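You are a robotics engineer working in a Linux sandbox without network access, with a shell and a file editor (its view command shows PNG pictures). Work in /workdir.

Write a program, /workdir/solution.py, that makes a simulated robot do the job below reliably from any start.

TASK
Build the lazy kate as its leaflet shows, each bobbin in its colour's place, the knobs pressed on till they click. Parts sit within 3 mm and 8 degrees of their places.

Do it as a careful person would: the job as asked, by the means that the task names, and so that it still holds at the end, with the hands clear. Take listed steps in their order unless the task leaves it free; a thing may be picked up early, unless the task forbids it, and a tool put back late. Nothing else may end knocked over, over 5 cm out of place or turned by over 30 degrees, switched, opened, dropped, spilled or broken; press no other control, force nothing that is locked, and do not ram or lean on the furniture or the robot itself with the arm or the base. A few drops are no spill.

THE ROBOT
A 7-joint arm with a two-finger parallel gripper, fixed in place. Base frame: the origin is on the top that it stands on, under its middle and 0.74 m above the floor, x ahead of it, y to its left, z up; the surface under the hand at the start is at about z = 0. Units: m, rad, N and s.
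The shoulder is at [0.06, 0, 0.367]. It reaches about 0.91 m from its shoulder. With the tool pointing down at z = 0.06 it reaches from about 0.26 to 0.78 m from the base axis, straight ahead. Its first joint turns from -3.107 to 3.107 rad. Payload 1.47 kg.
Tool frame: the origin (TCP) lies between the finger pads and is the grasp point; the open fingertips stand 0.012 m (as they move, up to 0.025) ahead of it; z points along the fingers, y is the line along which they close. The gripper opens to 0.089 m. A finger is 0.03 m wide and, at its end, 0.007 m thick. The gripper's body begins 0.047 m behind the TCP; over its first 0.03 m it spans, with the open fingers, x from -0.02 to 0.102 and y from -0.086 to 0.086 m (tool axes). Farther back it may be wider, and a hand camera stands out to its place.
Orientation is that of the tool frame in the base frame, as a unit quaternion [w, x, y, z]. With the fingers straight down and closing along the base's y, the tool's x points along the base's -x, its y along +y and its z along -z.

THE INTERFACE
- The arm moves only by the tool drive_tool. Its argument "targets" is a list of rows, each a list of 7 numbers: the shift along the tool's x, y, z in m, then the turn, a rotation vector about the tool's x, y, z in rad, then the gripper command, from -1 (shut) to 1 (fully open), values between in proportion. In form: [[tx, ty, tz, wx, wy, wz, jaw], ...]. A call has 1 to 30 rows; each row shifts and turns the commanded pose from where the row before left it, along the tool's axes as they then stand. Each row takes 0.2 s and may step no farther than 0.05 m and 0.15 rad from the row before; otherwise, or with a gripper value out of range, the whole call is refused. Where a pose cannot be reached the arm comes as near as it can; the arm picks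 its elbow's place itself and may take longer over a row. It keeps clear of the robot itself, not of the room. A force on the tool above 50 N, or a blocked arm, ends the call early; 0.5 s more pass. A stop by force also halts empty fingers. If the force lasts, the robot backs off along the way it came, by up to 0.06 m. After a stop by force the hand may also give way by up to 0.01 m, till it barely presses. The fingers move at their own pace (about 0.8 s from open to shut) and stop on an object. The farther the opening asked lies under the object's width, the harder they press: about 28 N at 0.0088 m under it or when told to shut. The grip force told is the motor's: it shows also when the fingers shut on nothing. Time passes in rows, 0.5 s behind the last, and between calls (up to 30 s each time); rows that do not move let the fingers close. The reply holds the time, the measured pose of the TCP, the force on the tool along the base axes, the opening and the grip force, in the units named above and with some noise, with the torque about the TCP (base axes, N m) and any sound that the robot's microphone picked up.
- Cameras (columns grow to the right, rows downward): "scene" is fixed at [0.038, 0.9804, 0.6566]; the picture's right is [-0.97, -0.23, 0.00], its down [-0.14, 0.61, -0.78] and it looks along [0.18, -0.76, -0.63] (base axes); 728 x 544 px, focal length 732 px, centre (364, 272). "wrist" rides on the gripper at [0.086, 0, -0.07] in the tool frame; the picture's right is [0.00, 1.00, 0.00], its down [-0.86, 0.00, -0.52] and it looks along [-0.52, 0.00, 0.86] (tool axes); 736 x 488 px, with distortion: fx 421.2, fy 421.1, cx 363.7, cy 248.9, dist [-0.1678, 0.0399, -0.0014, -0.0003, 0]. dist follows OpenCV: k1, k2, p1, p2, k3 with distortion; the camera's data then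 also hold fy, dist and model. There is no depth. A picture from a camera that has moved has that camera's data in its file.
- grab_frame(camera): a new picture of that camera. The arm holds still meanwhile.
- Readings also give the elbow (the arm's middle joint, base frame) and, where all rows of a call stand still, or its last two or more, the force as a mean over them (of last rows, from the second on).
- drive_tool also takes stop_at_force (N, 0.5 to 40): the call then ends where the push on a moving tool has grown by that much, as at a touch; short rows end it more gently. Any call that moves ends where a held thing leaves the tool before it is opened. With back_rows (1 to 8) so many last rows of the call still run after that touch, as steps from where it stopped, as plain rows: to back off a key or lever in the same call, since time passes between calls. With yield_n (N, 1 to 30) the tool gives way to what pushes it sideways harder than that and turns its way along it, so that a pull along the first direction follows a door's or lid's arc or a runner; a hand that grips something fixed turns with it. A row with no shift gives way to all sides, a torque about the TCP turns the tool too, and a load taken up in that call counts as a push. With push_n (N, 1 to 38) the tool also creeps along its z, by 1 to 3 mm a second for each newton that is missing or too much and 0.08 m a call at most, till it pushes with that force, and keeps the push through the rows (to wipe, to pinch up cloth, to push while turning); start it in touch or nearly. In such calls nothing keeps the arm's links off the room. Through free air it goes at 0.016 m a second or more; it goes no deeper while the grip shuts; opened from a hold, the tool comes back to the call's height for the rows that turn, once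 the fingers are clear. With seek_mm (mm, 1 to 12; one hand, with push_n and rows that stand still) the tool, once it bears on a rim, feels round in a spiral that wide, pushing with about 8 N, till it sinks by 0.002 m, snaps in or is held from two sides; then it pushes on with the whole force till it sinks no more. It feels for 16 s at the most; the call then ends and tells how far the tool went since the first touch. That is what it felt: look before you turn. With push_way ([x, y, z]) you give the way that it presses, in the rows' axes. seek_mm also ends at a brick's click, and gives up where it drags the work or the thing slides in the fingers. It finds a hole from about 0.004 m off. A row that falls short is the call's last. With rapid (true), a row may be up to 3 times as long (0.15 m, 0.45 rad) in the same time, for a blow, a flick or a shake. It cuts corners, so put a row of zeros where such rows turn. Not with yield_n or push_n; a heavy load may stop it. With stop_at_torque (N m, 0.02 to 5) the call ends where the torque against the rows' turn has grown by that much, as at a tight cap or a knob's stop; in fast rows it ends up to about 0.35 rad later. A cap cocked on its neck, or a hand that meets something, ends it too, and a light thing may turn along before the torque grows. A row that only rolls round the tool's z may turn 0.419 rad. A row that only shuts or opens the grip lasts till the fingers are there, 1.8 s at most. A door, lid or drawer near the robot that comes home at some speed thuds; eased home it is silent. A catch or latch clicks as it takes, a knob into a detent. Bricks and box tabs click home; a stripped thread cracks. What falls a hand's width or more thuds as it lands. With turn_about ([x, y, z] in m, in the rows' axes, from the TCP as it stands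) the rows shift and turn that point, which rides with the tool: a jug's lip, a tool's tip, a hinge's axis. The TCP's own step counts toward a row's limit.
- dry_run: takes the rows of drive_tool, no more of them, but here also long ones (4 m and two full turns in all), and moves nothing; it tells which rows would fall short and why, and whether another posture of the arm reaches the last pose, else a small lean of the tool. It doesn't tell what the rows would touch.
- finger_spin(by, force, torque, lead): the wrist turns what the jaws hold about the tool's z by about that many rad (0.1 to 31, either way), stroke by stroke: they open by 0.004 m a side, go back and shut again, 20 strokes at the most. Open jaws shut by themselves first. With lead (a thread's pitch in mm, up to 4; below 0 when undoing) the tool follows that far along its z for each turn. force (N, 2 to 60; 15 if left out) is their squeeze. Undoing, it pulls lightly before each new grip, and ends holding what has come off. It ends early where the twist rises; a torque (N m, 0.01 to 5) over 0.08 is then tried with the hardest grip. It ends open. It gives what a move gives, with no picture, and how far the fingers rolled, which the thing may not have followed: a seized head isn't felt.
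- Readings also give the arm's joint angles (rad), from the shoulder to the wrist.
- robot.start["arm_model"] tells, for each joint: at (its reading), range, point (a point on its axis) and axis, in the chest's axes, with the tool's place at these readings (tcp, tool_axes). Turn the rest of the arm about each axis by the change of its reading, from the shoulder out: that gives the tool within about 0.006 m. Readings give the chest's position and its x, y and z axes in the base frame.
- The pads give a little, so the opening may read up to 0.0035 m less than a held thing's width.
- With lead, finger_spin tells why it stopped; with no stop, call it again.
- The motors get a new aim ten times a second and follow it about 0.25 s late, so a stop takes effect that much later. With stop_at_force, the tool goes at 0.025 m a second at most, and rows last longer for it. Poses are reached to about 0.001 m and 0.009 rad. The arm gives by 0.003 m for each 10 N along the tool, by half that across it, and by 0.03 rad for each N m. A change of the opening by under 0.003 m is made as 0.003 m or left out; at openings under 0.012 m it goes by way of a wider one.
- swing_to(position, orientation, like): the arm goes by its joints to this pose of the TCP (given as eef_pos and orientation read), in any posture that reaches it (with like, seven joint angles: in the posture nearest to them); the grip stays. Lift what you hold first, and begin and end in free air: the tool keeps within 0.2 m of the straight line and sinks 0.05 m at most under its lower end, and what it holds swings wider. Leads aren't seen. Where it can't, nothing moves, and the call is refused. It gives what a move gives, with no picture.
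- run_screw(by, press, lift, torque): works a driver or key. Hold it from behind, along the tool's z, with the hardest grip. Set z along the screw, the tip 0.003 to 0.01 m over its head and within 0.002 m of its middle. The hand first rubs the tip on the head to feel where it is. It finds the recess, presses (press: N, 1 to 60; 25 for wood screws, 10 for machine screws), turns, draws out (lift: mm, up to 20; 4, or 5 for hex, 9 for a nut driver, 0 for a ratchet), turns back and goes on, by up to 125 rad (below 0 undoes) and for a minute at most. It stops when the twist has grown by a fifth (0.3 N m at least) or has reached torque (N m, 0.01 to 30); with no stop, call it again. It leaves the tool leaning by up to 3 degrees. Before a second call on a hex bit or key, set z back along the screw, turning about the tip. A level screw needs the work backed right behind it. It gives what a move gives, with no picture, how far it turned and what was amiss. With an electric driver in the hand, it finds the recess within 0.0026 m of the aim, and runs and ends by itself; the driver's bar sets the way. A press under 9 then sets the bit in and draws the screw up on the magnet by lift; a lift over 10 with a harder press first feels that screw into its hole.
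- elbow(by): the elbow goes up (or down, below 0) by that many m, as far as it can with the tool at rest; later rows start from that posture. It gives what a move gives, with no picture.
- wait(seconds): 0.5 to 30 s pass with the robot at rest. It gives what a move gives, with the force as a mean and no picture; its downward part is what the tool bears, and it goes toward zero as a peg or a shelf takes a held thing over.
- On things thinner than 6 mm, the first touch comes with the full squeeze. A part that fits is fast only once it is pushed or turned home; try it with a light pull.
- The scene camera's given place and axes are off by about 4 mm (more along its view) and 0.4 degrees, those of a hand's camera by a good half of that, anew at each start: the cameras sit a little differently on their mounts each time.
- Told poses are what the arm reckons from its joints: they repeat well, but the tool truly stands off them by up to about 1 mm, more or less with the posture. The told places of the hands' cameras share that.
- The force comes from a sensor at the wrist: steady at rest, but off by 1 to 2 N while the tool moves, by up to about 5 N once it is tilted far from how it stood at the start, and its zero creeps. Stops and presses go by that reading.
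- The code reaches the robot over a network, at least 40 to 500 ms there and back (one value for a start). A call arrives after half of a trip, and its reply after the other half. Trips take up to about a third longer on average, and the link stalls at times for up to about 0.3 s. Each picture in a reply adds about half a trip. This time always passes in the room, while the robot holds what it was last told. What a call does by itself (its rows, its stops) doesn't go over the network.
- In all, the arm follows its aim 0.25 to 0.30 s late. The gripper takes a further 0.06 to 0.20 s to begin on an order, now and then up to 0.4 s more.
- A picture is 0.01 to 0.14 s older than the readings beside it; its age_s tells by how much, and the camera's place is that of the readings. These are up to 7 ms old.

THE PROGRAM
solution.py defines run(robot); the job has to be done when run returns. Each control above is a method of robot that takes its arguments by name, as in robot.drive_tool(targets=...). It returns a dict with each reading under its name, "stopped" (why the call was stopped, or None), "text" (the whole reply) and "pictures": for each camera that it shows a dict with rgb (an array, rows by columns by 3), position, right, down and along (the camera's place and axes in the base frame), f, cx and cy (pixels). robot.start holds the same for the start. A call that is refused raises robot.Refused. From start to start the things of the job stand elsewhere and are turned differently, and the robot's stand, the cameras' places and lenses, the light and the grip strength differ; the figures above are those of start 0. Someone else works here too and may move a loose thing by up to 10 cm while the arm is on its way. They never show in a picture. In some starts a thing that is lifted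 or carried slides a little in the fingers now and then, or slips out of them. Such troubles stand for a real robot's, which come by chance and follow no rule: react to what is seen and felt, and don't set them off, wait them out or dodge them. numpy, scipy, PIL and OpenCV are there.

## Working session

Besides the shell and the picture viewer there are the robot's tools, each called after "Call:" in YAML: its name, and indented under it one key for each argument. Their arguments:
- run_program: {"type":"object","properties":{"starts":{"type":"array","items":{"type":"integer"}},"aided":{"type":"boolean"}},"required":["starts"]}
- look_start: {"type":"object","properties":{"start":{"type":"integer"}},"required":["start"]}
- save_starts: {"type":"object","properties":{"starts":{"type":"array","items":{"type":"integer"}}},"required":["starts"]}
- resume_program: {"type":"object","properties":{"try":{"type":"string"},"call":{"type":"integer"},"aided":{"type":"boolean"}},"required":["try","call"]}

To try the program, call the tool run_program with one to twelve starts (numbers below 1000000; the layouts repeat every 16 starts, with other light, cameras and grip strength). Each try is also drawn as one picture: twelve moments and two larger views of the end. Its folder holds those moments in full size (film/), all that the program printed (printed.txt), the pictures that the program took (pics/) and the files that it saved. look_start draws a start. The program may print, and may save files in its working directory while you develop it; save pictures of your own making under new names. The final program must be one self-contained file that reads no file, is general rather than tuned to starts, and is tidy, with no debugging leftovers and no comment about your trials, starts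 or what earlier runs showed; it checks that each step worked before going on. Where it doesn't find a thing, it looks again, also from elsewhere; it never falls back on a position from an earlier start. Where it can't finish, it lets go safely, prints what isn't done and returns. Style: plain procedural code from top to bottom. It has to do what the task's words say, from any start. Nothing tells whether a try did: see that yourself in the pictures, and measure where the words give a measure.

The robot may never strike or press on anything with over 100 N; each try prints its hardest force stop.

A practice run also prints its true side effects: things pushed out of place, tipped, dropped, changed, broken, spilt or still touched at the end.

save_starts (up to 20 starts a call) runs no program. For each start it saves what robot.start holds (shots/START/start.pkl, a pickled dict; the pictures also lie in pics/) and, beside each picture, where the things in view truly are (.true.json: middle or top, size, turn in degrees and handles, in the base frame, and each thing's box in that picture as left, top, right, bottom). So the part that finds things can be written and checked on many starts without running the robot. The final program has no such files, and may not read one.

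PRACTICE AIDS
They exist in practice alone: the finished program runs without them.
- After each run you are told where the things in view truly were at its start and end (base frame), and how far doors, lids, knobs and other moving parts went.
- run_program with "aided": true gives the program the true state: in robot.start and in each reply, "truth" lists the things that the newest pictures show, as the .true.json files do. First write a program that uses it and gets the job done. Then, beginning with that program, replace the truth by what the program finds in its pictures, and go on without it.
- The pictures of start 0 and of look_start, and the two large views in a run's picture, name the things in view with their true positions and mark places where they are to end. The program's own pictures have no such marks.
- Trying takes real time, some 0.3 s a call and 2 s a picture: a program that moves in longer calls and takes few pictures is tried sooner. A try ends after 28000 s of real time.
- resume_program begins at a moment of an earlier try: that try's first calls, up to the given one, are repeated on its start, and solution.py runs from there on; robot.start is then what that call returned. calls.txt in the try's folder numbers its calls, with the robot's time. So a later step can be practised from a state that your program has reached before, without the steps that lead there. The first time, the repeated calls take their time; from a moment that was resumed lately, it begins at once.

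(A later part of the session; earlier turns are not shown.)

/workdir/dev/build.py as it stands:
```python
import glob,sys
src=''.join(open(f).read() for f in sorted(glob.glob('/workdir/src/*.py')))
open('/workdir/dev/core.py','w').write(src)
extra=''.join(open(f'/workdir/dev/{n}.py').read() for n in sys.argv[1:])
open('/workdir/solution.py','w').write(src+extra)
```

```bash
cd /workdir && cat dev/debug.py dev/off.py dev/dropper.py dev/ed.py; python3 dev/build.py debug
```

```text
# ---- debugging hooks (never part of the final program)
import pickle as _pickle, time as _time
_LOG = open('log.txt', 'w'); _CALLS = [0]; _SHOTS = []
def _fmt(v):
    if isinstance(v, np.ndarray): return str(np.round(v, 2).tolist())
    if isinstance(v, (float, np.floating)): return f'{v:.2f}'
    if isinstance(v, list): return '[' + ' '.join(map(_fmt, v)) + ']'
    return str(v).replace('\n', ' ')
def log(*a):
    print(f"[{_CALLS[0]} {getattr(arm,'reading',{}).get('time_s',0):.0f}s]", *map(_fmt, a), file=_LOG, flush=True)
class _Spy:
    def __init__(s, r): s.r = r; s.start = r.start; s.Refused = r.Refused
    def __getattr__(s, n):
        def call(**k):
            r = getattr(s.r, n)(**k)
            _CALLS[0] += 1
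            if r.get('truth'): arm.truth = r['truth']
            odd = {a: b for a, b in r.items() if a not in _KNOWN and 'as much as was asked' not in str(b)}
            if odd: log('  !', n, odd)
            return r
        return call
_KNOWN = {'stopped','taken','stops so far','text','time_s','eef_pos','orientation','force','torque','gripper_width','grip_force','joint angles','elbow','chest position','chest axes','truth','pictures',"joints allow a turn about the tool's z of",'mean force'}
_begin = begin
def begin(robot): _begin(_Spy(robot))
_snap = snap
def snap():
    s = _snap(); s['call'] = _CALLS[0]
    _SHOTS.append(dict(call=_CALLS[0], opening=arm.opening, mount=arm.mount, held=arm.held and arm.held['kind'], hold=getattr(arm, 'hold', None),
                       things=[dict(t) for t in world.things], pose=arm.pose, truth=getattr(arm, 'truth', None)))
    _pickle.dump(_SHOTS, open('shots.pkl', 'wb'))
    return s
_survey = survey
def survey():
    _survey(); log('mount', arm.mount * 1000)
    for t in world.things: log('  ', t['kind'], t['pose'][:3, 3] * 1000, yaw_of(t['pose']) / DEG)
_run = run
def run(robot):
    try: _run(robot)
    except Exception:
        import traceback; log('CRASH', traceback.format_exc()[-900:]); print('CRASH')
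import sys,json,pickle,glob,time; sys.path.insert(0,'/workdir/dev')
from core import *
import core
def init(s=0):
    st=pickle.load(open(f'/workdir/shots/{s%16}/start.pkl','rb'))
    arm.model={k:np.array(v) for k,v in st['arm_model'].items()}; arm.chest=np.array(st['chest position'])
    arm.mount=np.zeros(6); arm.camera_places=[]; arm.held=None; arm.clicked=False; arm.tare=np.zeros(3); arm.jaw=1.; note(st); arm.aim=arm.pose; world.things=[]
    arm.model.update(tool=arm.pose,point=arm.model['point']+arm.chest)
    c=st['pictures']['wrist']; make_shot(c,arm.pose,arm.opening); arm.on=arm.camera_places[0]
    return st
def load(path,opening=0.089):
    j=json.load(open(path.replace('.png','.json'))); j['rgb']=cv2.imread(path)[:,:,::-1].copy()
    u,_,vt=np.linalg.svd(np.array([j['right'],j['down'],j['along']],float).T)
    s=make_shot(j,frame(j['position'],u@vt)@inv(arm.on),opening); s['rgb']=j['rgb']; s['name']=path; return s
def draw(shot,items,scale=1,crop=None,others=()):
    im=np.clip(shot['image'],0,255).astype(np.uint8)[:,:,::-1].copy()
    im=cv2.resize(im,None,fx=scale,fy=scale,interpolation=cv2.INTER_CUBIC); allp=[]
    cs,_=cv2.findContours(cv2.resize(shot['clear'],None,fx=scale,fy=scale,interpolation=0),cv2.RETR_LIST,cv2.CHAIN_APPROX_NONE); cv2.drawContours(im,cs,-1,(255,0,255),1)
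    for kind,pose in items:
        p,n=outline(kind,pose,shot,others); uv=(project(shot,p)+0.5)*scale-0.5; allp.append(uv)
        for u in uv: cv2.circle(im,(int(u[0]*16),int(u[1]*16)),16,(0,255,0),-1,cv2.LINE_AA,4)
    if crop:
        a=np.vstack(allp); c=np.clip((a.min(0)+a.max(0))/2,crop/2,np.array(im.shape[1::-1])-crop/2).astype(int); im=im[c[1]-crop//2:c[1]+crop//2,c[0]-crop//2:c[0]+crop//2]
    return im
def tile(ims,cols,path='/workdir/dev/a.png'):
    H=max(i.shape[0] for i in ims); W=max(i.shape[1] for i in ims); ims=[cv2.copyMakeBorder(i,0,H-i.shape[0],0,W-i.shape[1],0) for i in ims]
    while len(ims)%cols: ims.append(ims[0]*0)
    cv2.imwrite(path,np.vstack([np.hstack(ims[i:i+cols]) for i in range(0,len(ims),cols)]))
def show(p): return f"{np.round(p[:3,3]*1000,2)} yaw {yaw_of(p)/DEG:.1f} lean {np.round(p[:2,2]/DEG,2)}"
RUNS={int(d.split('start')[1])%16:d for d in glob.glob('/workdir/runs/00[78]_start*')}
def truth(s):
    T={}
    for f in glob.glob(f'/workdir/shots/{s%16}/pics/*.true.json'):
        for t in json.load(open(f))['things']:
            n=t['name'].split()[-1]; T[(n,tuple(t['centre']))]=dict(kind=n,pose=standing(*t['centre'][:2],t['foot_top_z'][0],t['yaw']*DEG))
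    return list(T.values())
def survey_set(s):
    init(s); d=RUNS[s]; p=pickle.load(open(d+'/survey.pkl','rb')); arm.mount=p['mount']
    return p['base'],[load(f) for f in sorted(glob.glob(d+'/pics/*_wrist.png'))[1:]]
def true_world(s):
    base,sh=survey_set(s); T=truth(s); world.barred=[]
    world.things=[t for t in T if t['kind'] in HEIGHT]; world.base=add_thing('base',base)
    rods=all_of('rod'); P=np.array([r['pose'][:2,3] for r in rods]); yaw=yaw_of(rods[0]['pose'])
    add_thing('rack',standing(*P.mean(0),0.006,yaw)); add_thing('tray',standing(*P.mean(0),0,yaw)@frame([0,-.08,0]))
    g=all_of('guide')[0]['pose']; add_thing('holder',shifted(g,-Z*.004)); add_thing('tray',shifted(g,-Z*.01)@frame([.062,-.075,0]))
    lf=[t for t in T if t['kind']=='leaflet']
    add_thing('leaflet',lf[0]['pose']@frame([0,-0.0965,0]) if lf else base@frame([0,.175,0]))

def run_shots(d):
    S=pickle.load(open(f'/workdir/runs/{d}/shots.pkl','rb')); F=sorted(glob.glob(f'/workdir/runs/{d}/pics/*_wrist.png'),key=lambda f:int(f.split('/')[-1].split('_')[0]))[-len(S):]
    for s,f in zip(S,F): s['file']=f
    return S
def get(s):
    arm.mount=s['mount']; arm.camera_places=[]; arm.held=None
    j=json.load(open(s['file'].replace('.png','.json'))); j['rgb']=cv2.imread(s['file'])[:,:,::-1].copy()
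    return make_shot(j,s['pose'],s['opening'])
def held_sets(runs,kind=None):
    for d in runs:
        S=run_shots(d)
        for i,s in enumerate(S):
            if s['held'] and not S[i-1]['held'] and i+1<len(S) and S[i+1]['held'] and kind in (None,s['held']):
                yield d,s,[dict(x,told=inv(x['tool'])@x['told'],load=[]) for x in (get(s),get(S[i+1]))]


def run(robot):
    import traceback, json
    begin(robot); survey(); rng=np.random.default_rng(int(abs(arm.pose[0,3])*1e6)); cases=[]
    for kind in ('rod','knob','bobbin','disc','guide','rod','knob','bobbin','rod','knob','disc'):
        try:
            if not all_of(kind): continue
            step=(kind,int(rng.integers(3)) if kind!='guide' else 0)
            part=min(all_of(kind),key=lambda p:plan_grip(p,seat_of(step))[0]); c,hold,gap=plan_grip(part,seat_of(step))
            if hold is None: continue
            take(part,hold,gap)
            c,pose,short=plan_placing(part,arm.hold,seat_of(step),SHORT[kind])
            rise=(BASE_TOP if kind in HOLDERS else .166)-SEAT_HEIGHT[kind]
            st=route(shifted(pose,Z*(rise+.025))@inv(arm.hold),load_skin(arm.opening),surroundings(part))
            rows,poses=rows_along(st,.04); k=int(rng.integers(0,max(len(rows)*2//3,1))); rows=rows[:k+4][:30]; poses=poses[:len(rows)]
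            for r in rows[k:]: r[6]=float(np.clip(2*(WIDTH[kind]+.012)/.089-1,-1,1))
            arm.jaw=rows[-1][6]; note(arm.robot.drive_tool(targets=rows)); arm.aim=poses[-1]; take_up_slack(.002)
            part['pose']=arm.pose@arm.hold; arm.held=None; forget(part); rise_clear(); n=len(_SHOTS)
            look_round(world.last_seen[kind],MIDDLING,(-60,10,80),0,.22); look_round(world.last_seen[kind],FAR,(-60,10,80),0,.22)
            cases.append(dict(kind=kind,first=n,centre=world.last_seen[kind].tolist(),k=k)); json.dump(cases,open('cases.json','w'))
        except Trouble as t:
            log('TROUBLE',t); arm.held=None; set_jaws(.089); rise_clear()
        except Exception: log('CRASH', traceback.format_exc()[-900:]); return
def sub(path, old, new, count=1):
    path='/workdir/'+path
    s=open(path).read()
    assert old in s, (path, old)
    open(path,'w').write(s.replace(old,new,count))
def between(path, a, b, new):
    path='/workdir/'+path
    s=open(path).read(); i=s.index(a); j=s.index(b,i) if b else len(s)
    open(path,'w').write(s[:i]+new+s[j:])
```

Call:
run_program:
  starts: [34,38,36]
  aided: true

```text
start 34: the program ran to its end; ended at 806 s after 427 calls; force stops 0; side effects: none; picture: runs/016_start34/film.png
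truly, at the start (base frame, m): kate base middle [0.291, -0.076, 0.017], turned -131.0 degrees; bobbin rod middle [0.193, -0.337, 0.087], turned -134.0 degrees; leather brake disc middle [0.137, -0.28, 0.01], turned -134.0 degrees; plying bobbin middle [0.557, 0.033, 0.056], turned 168.0 degrees; bobbin rod middle [0.144, -0.387, 0.087], turned -134.0 degrees; leather brake disc middle [0.087, -0.332, 0.01], turned -134.0 degrees; plying bobbin middle [0.546, 0.183, 0.056], turned -135.0 degrees; bobbin rod middle [0.095, -0.438, 0.087], turned -134.0 degrees; leather brake disc middle [0.036, -0.383, 0.01], turned -134.0 degrees; plying bobbin middle [0.501, 0.125, 0.056], turned -135.0 degrees; yarn guide middle [0.636, 0.103, 0.068], turned -135.0 degrees; rod knob middle [0.078, -0.233, 0.019], turned -134.0 degrees; rod knob middle [0.033, -0.28, 0.019], turned -134.0 degrees; rod knob middle [0.019, -0.323, 0.019], turned -42.0 degrees; lazy kate leaflet middle [0.509, -0.271, 0.133], turned -137.0 degrees; lazy kate tray middle [0.539, 0.112, 0.015], turned -135.0 degrees
truly, at the end (base frame, m): kate base middle [0.291, -0.076, 0.017], turned -131.0 degrees; plying bobbin middle [0.367, -0.017, 0.1], turned 169.0 degrees; plying bobbin middle [0.304, -0.089, 0.1], turned -176.0 degrees; plying bobbin middle [0.242, -0.159, 0.1], turned 169.0 degrees; yarn guide middle [0.259, -0.048, 0.072], turned -131.0 degrees; rod knob middle [0.368, -0.016, 0.167], turned -44.0 degrees; rod knob middle [0.305, -0.088, 0.167], turned -70.0 degrees; rod knob middle [0.243, -0.159, 0.167], turned 11.0 degrees; lazy kate leaflet middle [0.509, -0.271, 0.133], turned -137.0 degrees; lazy kate tray middle [0.539, 0.112, 0.015], turned -135.0 degrees
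Trouble: a bobbin slipped out of the fingers.
The lazy kate is built.

start 38: the program ran to its end; ended at 814 s after 380 calls; force stops 0; side effects: none; picture: runs/016_start38/film.png
truly, at the start (base frame, m): kate base middle [0.282, 0.002, 0.017], turned -83.0 degrees; bobbin rod middle [0.344, -0.22, 0.087], turned -90.0 degrees; leather brake disc middle [0.295, -0.203, 0.01], turned 14.0 degrees; plying bobbin middle [0.384, 0.341, 0.056], turned -174.0 degrees; bobbin rod middle [0.345, -0.29, 0.087], turned -90.0 degrees; leather brake disc middle [0.275, -0.282, 0.01], turned -169.0 degrees; plying bobbin middle [0.301, 0.39, 0.056], turned -104.0 degrees; bobbin rod middle [0.345, -0.36, 0.087], turned -90.0 degrees; leather brake disc middle [0.265, -0.362, 0.01], turned -90.0 degrees; plying bobbin middle [0.224, 0.298, 0.056], turned -151.0 degrees; yarn guide middle [0.389, 0.423, 0.068], turned -92.0 degrees; rod knob middle [0.21, -0.239, 0.019], turned -72.0 degrees; rod knob middle [0.186, -0.31, 0.019], turned 38.0 degrees; rod knob middle [0.186, -0.37, 0.019], turned -123.0 degrees; lazy kate tray middle [0.312, 0.364, 0.015], turned -92.0 degrees
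truly, at the end (base frame, m): kate base middle [0.282, 0.002, 0.017], turned -83.0 degrees; plying bobbin middle [0.287, 0.099, 0.1], turned 163.0 degrees; plying bobbin middle [0.3, 0.004, 0.1], turned -157.0 degrees; plying bobbin middle [0.311, -0.089, 0.1], turned 126.0 degrees; yarn guide middle [0.239, -0.003, 0.072], turned -82.0 degrees; rod knob middle [0.287, 0.099, 0.167], turned 10.0 degrees; rod knob middle [0.3, 0.004, 0.167], turned 106.0 degrees; rod knob middle [0.312, -0.09, 0.167], turned -55.0 degrees; lazy kate leaflet middle [0.547, -0.001, 0.133], turned -88.0 degrees
The lazy kate is built.

start 36: the program ran to its end; ended at 903 s after 463 calls; force stops 0; side effects: none; picture: runs/016_start36/film.png
truly, at the start (base frame, m): kate base middle [0.321, -0.075, 0.017], turned -132.0 degrees; bobbin rod middle [0.213, -0.316, 0.087], turned -134.0 degrees; leather brake disc middle [0.158, -0.259, 0.01], turned -134.0 degrees; plying bobbin middle [0.552, 0.084, 0.056], turned -23.0 degrees; bobbin rod middle [0.164, -0.366, 0.087], turned -134.0 degrees; leather brake disc middle [0.107, -0.31, 0.01], turned -134.0 degrees; plying bobbin middle [0.58, 0.194, 0.056], turned -69.0 degrees; bobbin rod middle [0.115, -0.416, 0.087], turned -134.0 degrees; leather brake disc middle [0.061, -0.373, 0.01], turned -68.0 degrees; plying bobbin middle [0.461, 0.183, 0.056], turned -54.0 degrees; yarn guide middle [0.642, 0.12, 0.068], turned -140.0 degrees; rod knob middle [0.021, -0.244, 0.019], turned 146.0 degrees; rod knob middle [0.247, -0.371, 0.013], turned -168.0 degrees; rod knob middle [0.292, -0.295, 0.013], turned 62.0 degrees; lazy kate leaflet middle [0.502, -0.277, 0.133], turned -136.0 degrees; lazy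 kate tray middle [0.107, -0.31, 0.016], turned -134.0 degrees
truly, at the end (base frame, m): kate base middle [0.321, -0.075, 0.017], turned -132.0 degrees; plying bobbin middle [0.398, -0.017, 0.1], turned -43.0 degrees; plying bobbin middle [0.334, -0.087, 0.1], turned -96.0 degrees; plying bobbin middle [0.27, -0.157, 0.1], turned -107.0 degrees; yarn guide middle [0.289, -0.046, 0.072], turned -132.0 degrees; rod knob middle [0.398, -0.017, 0.167], turned -165.0 degrees; rod knob middle [0.27, -0.158, 0.167], turned -150.0 degrees; rod knob middle [0.334, -0.087, 0.167], turned 155.0 degrees; lazy kate leaflet middle [0.502, -0.277, 0.133], turned -136.0 degrees; lazy kate tray middle [0.546, 0.138, 0.015], turned -140.0 degrees
Trouble: a bobbin slipped out of the fingers.
The lazy kate is built.
```

```bash
cd /workdir; ls runs | tail -4; cut -c1-220 runs/016_start34/log.txt | grep -v "settle\|  aim" | head -170
```

```text
014_start40
016_start34
016_start36
016_start38
[16 33s] refused [-0.72, -0.78, -0.5, 2.74, 0.51, 0.96, -1.6] [-0.37, -0.83, 0.02, 2.59, -0.15, 1.35, 1.4]
[17 37s] refused [-0.72, -0.78, -0.5, 2.74, 0.51, 0.96, -1.6] [-0.58, -0.57, -0.18, 2.68, 0.17, 0.48, -0.45]
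[17 37s] refused [-0.68, -1.02, -0.4, 2.9, 0.27, 0.78, -1.06] [-0.58, -0.57, -0.18, 2.68, 0.17, 0.48, -0.45]
[18 39s] refused [-0.72, -0.78, -0.5, 2.74, 0.51, 0.96, -1.6] [-0.5, -0.64, -0.35, 2.72, 0.28, 0.5, -0.8]
[18 39s] refused [-0.67, -0.96, -0.46, 2.86, 0.33, 0.82, -1.23] [-0.5, -0.64, -0.35, 2.72, 0.28, 0.5, -0.8]
[18 39s] refused [-0.68, -1.02, -0.4, 2.9, 0.27, 0.78, -1.06] [-0.5, -0.64, -0.35, 2.72, 0.28, 0.5, -0.8]
[32 68s] candidates bobbin [0.74 0.70 0.74 0.17 0.17 0.16 0.16 0.14]
[32 68s] candidates disc [0.23 0.24 0.21]
[32 68s] candidates knob [0.26 0.22 0.20 0.20 0.18 0.18]
[33 93s] refused [-1.52, -0.8, -0.16, 2.73, 0.17, 0.98, -0.92] [-0.9, -0.39, -0.07, 2.49, 0.2, 0.91, -1.07]
[33 93s] refused [-1.28, -0.65, -0.15, 2.65, 0.18, 0.94, -0.98] [-0.9, -0.39, -0.07, 2.49, 0.2, 0.91, -1.07]
[44 119s] candidates bobbin []
[44 119s] candidates disc [0.91 0.92 0.90 0.28 0.27 0.28 0.25 0.25]
[44 119s] candidates knob [0.90 0.88 0.87]
[56 154s] mount [1.96, -1.45, -0.22, -5.49, -3.35, -3.26]
[56 154s]    base [292.67, -78.33, 0.0] -131.01
[56 154s]    leaflet [443.72, -203.7, 0.0] -136.93
[56 154s]    tray [540.51, 109.26, 0.0] 44.94
[56 154s]    holder [637.09, 100.11, 6.0] 45.35
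[56 154s]    guide [637.09, 100.11, 10.0] 45.35
[56 154s]    bobbin [547.47, 180.08, 6.0] 0.00
[56 154s]    bobbin [558.53, 29.8, 6.0] 0.00
[56 154s]    bobbin [502.7, 122.89, 6.0] 0.00
[56 154s]    tray [86.97, -334.14, 0.0] 45.77
[56 154s]    rack [144.28, -389.92, 6.0] 45.81
[56 154s]    rod [95.49, -440.12, 10.0] 45.81
[56 154s]    rod [144.28, -389.92, 10.0] 45.81
[56 154s]    rod [193.07, -339.73, 10.0] 45.81
[56 154s]    disc [36.8, -385.74, 6.0] 0.00
[56 154s]    disc [87.02, -334.28, 6.0] 0.00
[56 154s]    disc [137.31, -282.73, 6.0] 0.00
[56 154s]    knob [18.72, -324.98, 6.0] 0.00
[56 154s]    knob [33.01, -281.69, 6.0] 0.00
[56 154s]    knob [78.52, -235.13, 6.0] 0.00
[56 154s] STEP ('rod', 0)
[56 154s] plan 0.01
[59 160s] locate rod 0.76 [0.35, 0.28, 0.0]
[70 178s] hold 0.74 [2.2 1.4 0.1] -0.0 0.77 [1.5 1.4 1.8] -0.1
[70 178s] locate base 0.95 [0.13, -0.12, 0.0]
[74 187s] probe True [0.26, 0.0, -17.54]
[75 189s] down [0.87, 0.2, 2.27]
[78 192s] locate rod 0.75 [-0.18, 0.12, 0.53]
[78 192s] STEP ('rod', 1)
[78 192s] plan 0.00
[80 196s] locate rod 0.73 [0.32, 1.48, 0.0]
[90 213s] hold 0.75 [0.6 1.3 0.1] -0.1 0.76 [-0.6  1.2  2.7] -0.8
[90 213s] locate base 0.95 [-0.03, 0.15, 0.0]
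[93 222s] probe True [-0.02, 0.28, -17.66]
[94 223s] down [0.53, -0.28, -0.46]
[97 226s] locate rod 0.74 [-0.12, -0.01, 0.55]
[97 226s] STEP ('rod', 2)
[97 226s] plan 0.69
[99 232s] locate rod 0.71 [0.77, 0.29, 0.0]
[109 248s] hold 0.31 [1.5 1.4 0. ] -0.1 0.63 [ 4.7  1.5 13.4] -0.0
[109 248s] locate base 0.93 [-0.18, 0.04, 0.0]
[114 257s] probe False [0.43, -0.11, 7.43]
[117 262s] probe True [-0.52, 0.04, -18.6]
[118 263s] down [0.45, -0.67, -1.0]
[121 266s] locate rod 0.72 [0.11, 0.21, 0.83]
[121 266s] STEP ('disc', 0)
[121 266s] plan 0.01
[125 274s] locate disc 0.93 [0.27, 0.63, 0.0]
[135 288s] hold 0.81 [-0.   1.  -0.1] -0.1 0.81 [-0.   1.1 -0.1] -0.1
[135 288s] locate base 0.93 [0.34, -0.09, 0.0]
[135 288s] locate rod 0.72 [-0.03, -0.08, 0.17]
[138 296s] probe True [-0.01, -0.02, -17.6]
[139 299s] down [-0.45, -0.1, 65.3]
[143 304s] locate disc 0.79 [-0.17, -0.12, -0.13]
[143 304s] STEP ('disc', 1)
[143 304s] plan 0.07
[147 310s] locate disc 0.92 [0.24, 0.19, 0.0]
[156 324s] hold 0.24 [ 0.2  1.2 -0.1] -0.0 0.77 [ 0.   1.1 -7.8] 0.1
[156 324s] locate base 0.93 [0.11, 0.14, 0.0]
[156 324s] locate rod 0.69 [-0.04, -0.12, -0.03]
[159 332s] probe True [0.26, 0.63, -17.84]
[160 335s] down [-0.32, 0.09, 65.06]
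[164 340s] locate disc 0.78 [0.02, 0.0, -0.4]
[164 340s] STEP ('disc', 2)
[164 340s] plan 1.37
[169 350s] locate disc 0.91 [0.26, 0.78, 0.0]
[180 366s] hold 0.80 [ 0.2  1.  -0. ] -0.0 0.81 [ 0.2  1.  -0.1] -0.0
[180 366s] locate base 0.94 [-0.43, -0.01, 0.0]
[180 366s] locate rod 0.66 [0.37, 0.1, 0.21]
[184 376s] probe True [-0.39, 0.04, -17.67]
[185 378s] down [-0.1, -0.2, 65.53]
[189 383s] locate disc 0.68 [0.02, 0.17, 0.49]
[189 383s] STEP ('bobbin', 0)
[189 383s] plan 0.01
[192 388s] locate bobbin 0.70 [-0.13, 0.93, 0.0]
[199 400s] other posture [0.11, -0.62, 0.0, 2.72, -0.0, 1.05, 0.04] [0.05, 0.4, 0.01, 2.12, -0.0, 0.62, 0.06]
[199 400s] TROUBLE a bobbin slipped out of the fingers
[207 415s] locate base 0.94 [0.08, -0.29, 0.0]
[213 425s] locate tray 0.96 [-0.23, 0.46, 0.0]
[220 441s] locate tray 0.97 [0.25, 0.06, 0.0]
[220 441s] locate bobbin 0.74 [0.01, 0.11, 0.0]
[220 441s] locate bobbin 0.74 [-0.78, -1.11, 0.0]
[220 441s] locate bobbin 0.78 [-0.03, 0.02, 0.0]
[220 441s] locate knob 0.90 [0.3, -0.1, 0.0]
[220 441s] locate knob 0.89 [0.26, -0.1, 0.0]
[220 441s] locate knob 0.87 [0.42, -0.52, 0.0]
[220 441s] locate guide 0.47 [-0.07, -0.14, 0.0]
[220 441s] STEP ('bobbin', 0)
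[220 441s] plan 0.01
[223 448s] locate bobbin 0.68 [-0.25, 0.1, 0.0]
[232 462s] hold 0.83 [ 0.8  1.1 -0.5] 0.2 0.83 [ 0.9  1.1 -0.6] 0.2
[232 462s] locate base 0.91 [0.1, 0.12, 0.0]
[232 462s] locate rod 0.38 [-0.08, 0.07, -0.07]
[236 472s] probe True [0.31, 0.08, -17.77]
[237 479s] down [0.58, 0.39, 0.33]
[240 482s] locate bobbin 0.77 [-0.61, -0.31, 0.45]
[240 482s] STEP ('bobbin', 1)
[240 482s] plan 0.01
[242 485s] locate bobbin 0.73 [-0.18, -0.16, 0.0]
[253 503s] hold 0.77 [ 2.3  0.5 -0.6] 0.1 0.78 [ 2.3  0.5 -0.7] 0.1
[253 503s] locate base 0.89 [0.07, 0.05, 0.0]
[253 503s] locate rod 0.39 [0.13, -0.09, 0.13]
[257 513s] probe True [0.15, 0.27, -17.35]
[258 519s] down [0.47, -0.69, -0.05]
[261 522s] locate bobbin 0.77 [-0.95, -0.61, 0.56]
[261 522s] STEP ('bobbin', 2)
[261 522s] plan 0.84
[264 528s] locate bobbin 0.74 [-0.31, 0.24, 0.0]
[270 538s] refused [-0.5, -0.79, -0.01, 2.79, 0.01, 1.23, 0.2] [-0.04, -0.23, -0.01, 2.42, 0.0, 1.04, 0.09]
[273 542s] refused [-0.93, -0.79, 0.01, 2.79, -0.02, 1.23, -0.2] [-0.41, -0.8, -0.09, 2.79, -0.05, 1.23, 0.26]
[276 546s] hold 0.83 [ 1.4  0.8 -0.4] 0.1 0.83 [ 1.5  0.8 -0.5] 0.1
[276 546s] locate base 0.90 [-0.46, 0.09, 0.0]
[276 546s] locate rod 0.49 [0.17, -0.07, -0.03]
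[280 556s] probe True [-0.27, -0.39, -18.3]
[281 562s] down [0.61, -1.23, -0.0]
[284 566s] locate bobbin 0.83 [-0.41, -0.06, 0.33]
[284 566s] STEP ('knob', 0)
[284 566s] plan 0.66
[288 573s] locate knob 0.91 [0.12, 0.5, 0.0]
[298 588s] hold 0.70 [-1.1  1.   0.4] -0.1 0.71 [-1.5  1.   0.7] -0.2
[298 588s] locate base 0.86 [0.55, -0.07, 0.0]
[298 588s] locate rod 0.42 [0.01, -0.01, 0.3]
[302 596s] probe True [-0.07, -0.41, -8.87]
[303 598s] down [0.62, -0.32, 0.93]
[306 601s] locate knob 0.73 [-0.4, -0.33, 0.85]
[310 607s]   ! drive_tool {'heard': 'snap'}
[310 610s] pressed 20 True [5.01, -0.1, 25.54] [0.3, 0.2, 1.1]
[311 612s] STEP ('knob', 1)
[311 612s] plan 0.89
[314 619s] locate knob 0.93 [0.37, 1.01, 0.0]
[325 635s] hold 0.72 [-0.2  1.   0.5] -0.2 0.73 [-0.5  1.   0.6] -0.7
[325 635s] locate base 0.87 [0.17, -0.06, 0.0]
[325 635s] locate rod 0.49 [-0.02, 0.01, -0.04]
[329 644s] probe True [-0.51, 0.06, -8.26]
[330 644s]   ! drive_tool {'heard': 'snap'}
[330 645s] down [-0.49, -0.61, -0.16]
[333 648s] locate knob 0.69 [-0.39, -0.12, -0.04]
[333 648s] STEP ('knob', 2)
[333 648s] plan 2.07
[335 674s] locate knob 0.93 [-0.14, 0.13, 0.0]
[346 690s] hold 0.72 [0.5 1.3 0.2] 0.1 0.77 [-1.2  1.1  1.6] -0.3
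[346 690s] locate base 0.86 [-0.34, 0.1, 0.0]
[346 690s] locate rod 0.51 [0.0, -0.02, 0.37]
[350 699s] probe True [-0.73, 0.22, -9.18]
[351 699s]   ! drive_tool {'heard': 'snap'}
[351 700s] down [-0.66, 0.47, -0.07]
[354 703s] locate knob 0.77 [-0.2, 0.3, 0.05]
[354 703s] STEP ('guide', 0)
[354 703s] plan 3.67
[356 717s] locate guide 0.87 [-0.7, 0.4, 0.0]
[368 737s] refused [-1.05, -0.98, 0.97, 3.16, 0.94, 1.06, -0.33] [0.02, -0.46, -0.05, 3.07, 0.05, 0.6, 0.65]
[369 740s] refused [-1.05, -0.98, 0.97, 3.16, 0.94, 1.06, -0.33] [-0.18, -0.8, -0.02, 2.96, 0.03, 1.07, 0.5]
[370 741s] refused [-1.05, -0.98, 0.97, 3.16, 0.94, 1.06, -0.33] [-0.35, -0.69, -0.02, 2.71, 0.02, 1.21, 0.34]
[372 744s] hold 0.87 [-0.3  0.2 -0.1] 0.3 0.88 [-0.1  0.3 -0.5] 0.1
[372 744s] locate base 0.96 [0.19, 0.13, 0.0]
[377 753s] probe False [0.13, -0.1, -0.34]
```

```bash
cd /workdir && cut -c1-200 runs/016_start34/log.txt | tail -32 | grep -v refused; echo ======; cut -c1-200 runs/016_start38/log.txt | grep -v "settle\|  aim\|refused\|locate base\|^\S* \S*    " | awk '/disc., 0/,/bobbin., 0/' ; echo ======; cut -c1-200 runs/016_start36/log.txt | grep -v "settle\|  aim\|refused\|^\S* \S*    " | awk '/TROUBLE/,/knob., 0/'
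```

```text
[375 749s]   settle [0.59, -0.0, 0.04] [0.14, -0.24, 0.05]
[376 750s]   settled [0.59, 0.1, -0.06]
[377 753s] probe False [0.13, -0.1, -0.34]
[378 754s]   aim [-0.5, 0.5, 0.0]
[379 755s]   settle [0.47, 0.7, -0.16] [0.24, 0.56, -0.15]
[380 757s]   settled [-0.03, -0.5, -0.06]
[381 758s] probe False [-0.07, 0.5, -1.54]
[382 759s]   aim [-0.75, -0.5, 0.0]
[383 760s]   settle [0.34, 0.9, -0.16] [-0.11, 0.66, -0.15]
[384 761s]   settled [-0.08, -0.4, 0.04]
[385 763s] probe False [-0.17, -0.3, -0.94]
[386 764s]   aim [1.0, 0.0, 0.0]
[387 765s]   settle [0.99, 0.2, 0.64] [0.54, -0.04, 0.65]
[388 766s]   settled [-0.43, 0.8, -0.26]
[389 768s] probe False [1.81, -0.5, -1.04]
[398 780s] hold 0.84 [-2.9  0.6 -0.2] 0.1 0.87 [-3.2  0.6  0.1] -1.1
[398 780s] locate base 0.96 [-0.16, 0.02, 0.0]
[400 785s]   aim [0.0, 0.0, 0.0]
[401 786s]   settle [-0.21, -0.14, -0.45] [-0.31, -0.02, -0.44]
[402 790s] probe True [0.21, -0.16, -8.15]
[402 790s] down [0.21, -0.16, 11.85]
[405 794s] locate guide 0.78 [-0.22, -0.29, -0.1]
[409 801s] locate bobbin 0.76 [-0.44, -0.77, 0.16]
[409 801s] locate bobbin 0.79 [-0.64, -1.05, 0.39]
[409 801s] locate bobbin 0.69 [-0.32, -0.13, 1.17]
[409 801s] locate knob 0.88 [-0.08, -0.21, -0.3]
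[409 801s] locate knob 0.81 [-0.09, -0.56, 0.05]
[409 801s] locate knob 0.90 [0.05, -0.22, 0.71]
[409 801s] locate guide 0.58 [-0.58, -0.06, -0.01]
======
[121 277s] STEP ('disc', 0)
[121 277s] plan 0.01
[125 293s] locate disc 0.95 [-0.22, -0.0, 0.0]
[134 308s] hold 0.78 [-0.1 -0.3 -0.3] -0.1 0.78 [-0.  -0.3 -0.4] -0.1
[134 308s] locate rod 0.77 [0.14, -0.19, 0.32]
[138 318s] probe True [-0.02, -0.24, -18.02]
[139 321s] down [-0.02, -0.76, 66.48]
[143 326s] locate disc 0.77 [-0.31, -0.31, 0.48]
[143 326s] STEP ('disc', 1)
[143 326s] plan 0.02
[146 339s] locate disc 0.95 [-0.37, -0.1, 0.0]
[155 353s] hold 0.83 [-0.6 -0.3 -0.3] -0.1 0.83 [-0.5 -0.3 -0.4] -0.1
[155 353s] locate rod 0.73 [-0.11, 0.07, 0.05]
[158 362s] probe True [0.61, -0.36, -17.58]
[159 365s] down [0.52, -0.38, 65.32]
[163 370s] locate disc 0.85 [0.13, 0.07, -0.31]
[163 370s] STEP ('disc', 2)
[163 370s] plan inf
[163 370s] stage inf
[172 414s] locate disc 0.93 [-0.9, 0.57, 0.0]
[172 414s] plan 0.01
[175 419s] locate disc 0.95 [-0.33, -0.04, 0.0]
[187 438s] hold 0.90 [ 0.3 -0.2 -0.4] -0.2 0.90 [ 0.3 -0.2 -0.4] -0.3
[187 438s] locate rod 0.70 [0.13, -0.19, 0.3]
[190 447s] probe True [0.38, -0.11, -18.71]
[191 450s] down [0.59, -0.64, 66.79]
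[195 454s] locate disc 0.86 [0.16, -0.48, -0.53]
[195 454s] STEP ('bobbin', 0)
======
[220 423s] TROUBLE a bobbin slipped out of the fingers
[228 440s] locate base 0.95 [-0.03, -0.17, 0.0]
[234 451s] locate tray 0.96 [-0.11, 0.12, 0.0]
[241 469s] locate tray 0.98 [-0.22, 0.17, 0.0]
[241 469s] locate bobbin 0.81 [0.01, 0.22, 0.0]
[241 469s] locate bobbin 0.75 [-8.25, -7.74, 0.0]
[241 469s] locate bobbin 0.79 [-0.16, 0.16, 0.0]
[241 469s] locate knob 0.85 [0.08, -0.13, 0.0]
[241 469s] locate knob 0.84 [0.37, 0.04, 0.0]
[241 469s] locate knob 0.87 [0.42, -0.0, 0.0]
[241 469s] locate guide 0.54 [-0.59, 0.54, 0.0]
[241 469s] STEP ('bobbin', 0)
[241 469s] plan 0.01
[244 476s] locate bobbin 0.68 [-0.19, -0.24, 0.0]
[253 490s] hold 0.88 [ 1.1  0.8 -0.4] 0.1 0.88 [ 1.2  0.8 -0.4] 0.1
[253 490s] locate base 0.95 [0.24, -0.15, 0.0]
[253 490s] locate rod 0.41 [-0.05, 0.1, 0.07]
[256 499s] probe True [-0.16, -0.12, -18.21]
[257 505s] down [0.52, -0.52, 0.29]
[260 508s] locate bobbin 0.82 [-0.66, -0.2, 0.47]
[260 508s] STEP ('bobbin', 1)
[260 508s] plan 0.01
[262 512s] locate bobbin 0.71 [-0.04, -0.38, 0.0]
[271 527s] hold 0.79 [ 0.9  1.  -0.3] 0.1 0.78 [ 1.   1.  -0.3] 0.1
[271 527s] locate base 0.91 [-0.16, 0.48, 0.0]
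[271 527s] locate rod 0.36 [0.1, 0.08, 0.01]
[274 536s] probe True [0.32, -0.08, -18.03]
[275 542s] down [0.59, -0.08, 0.37]
[278 546s] locate bobbin 0.78 [-0.7, 0.45, 0.51]
[278 546s] STEP ('bobbin', 2)
[278 546s] plan 0.25
[281 550s] locate bobbin 0.81 [0.43, -0.21, 0.0]
[294 570s] hold 0.78 [ 0.8  1.2 -0.1] 0.2 0.78 [ 0.9  1.2 -0.1] 0.3
[294 570s] locate base 0.92 [0.02, -0.12, 0.0]
[294 570s] locate rod 0.51 [-0.18, -0.23, 0.07]
[298 580s] probe True [-0.1, -0.15, -17.79]
[299 586s] down [0.44, 0.44, 0.31]
[302 589s] locate bobbin 0.83 [-0.79, 0.54, 0.43]
[302 589s] STEP ('knob', 0)
```

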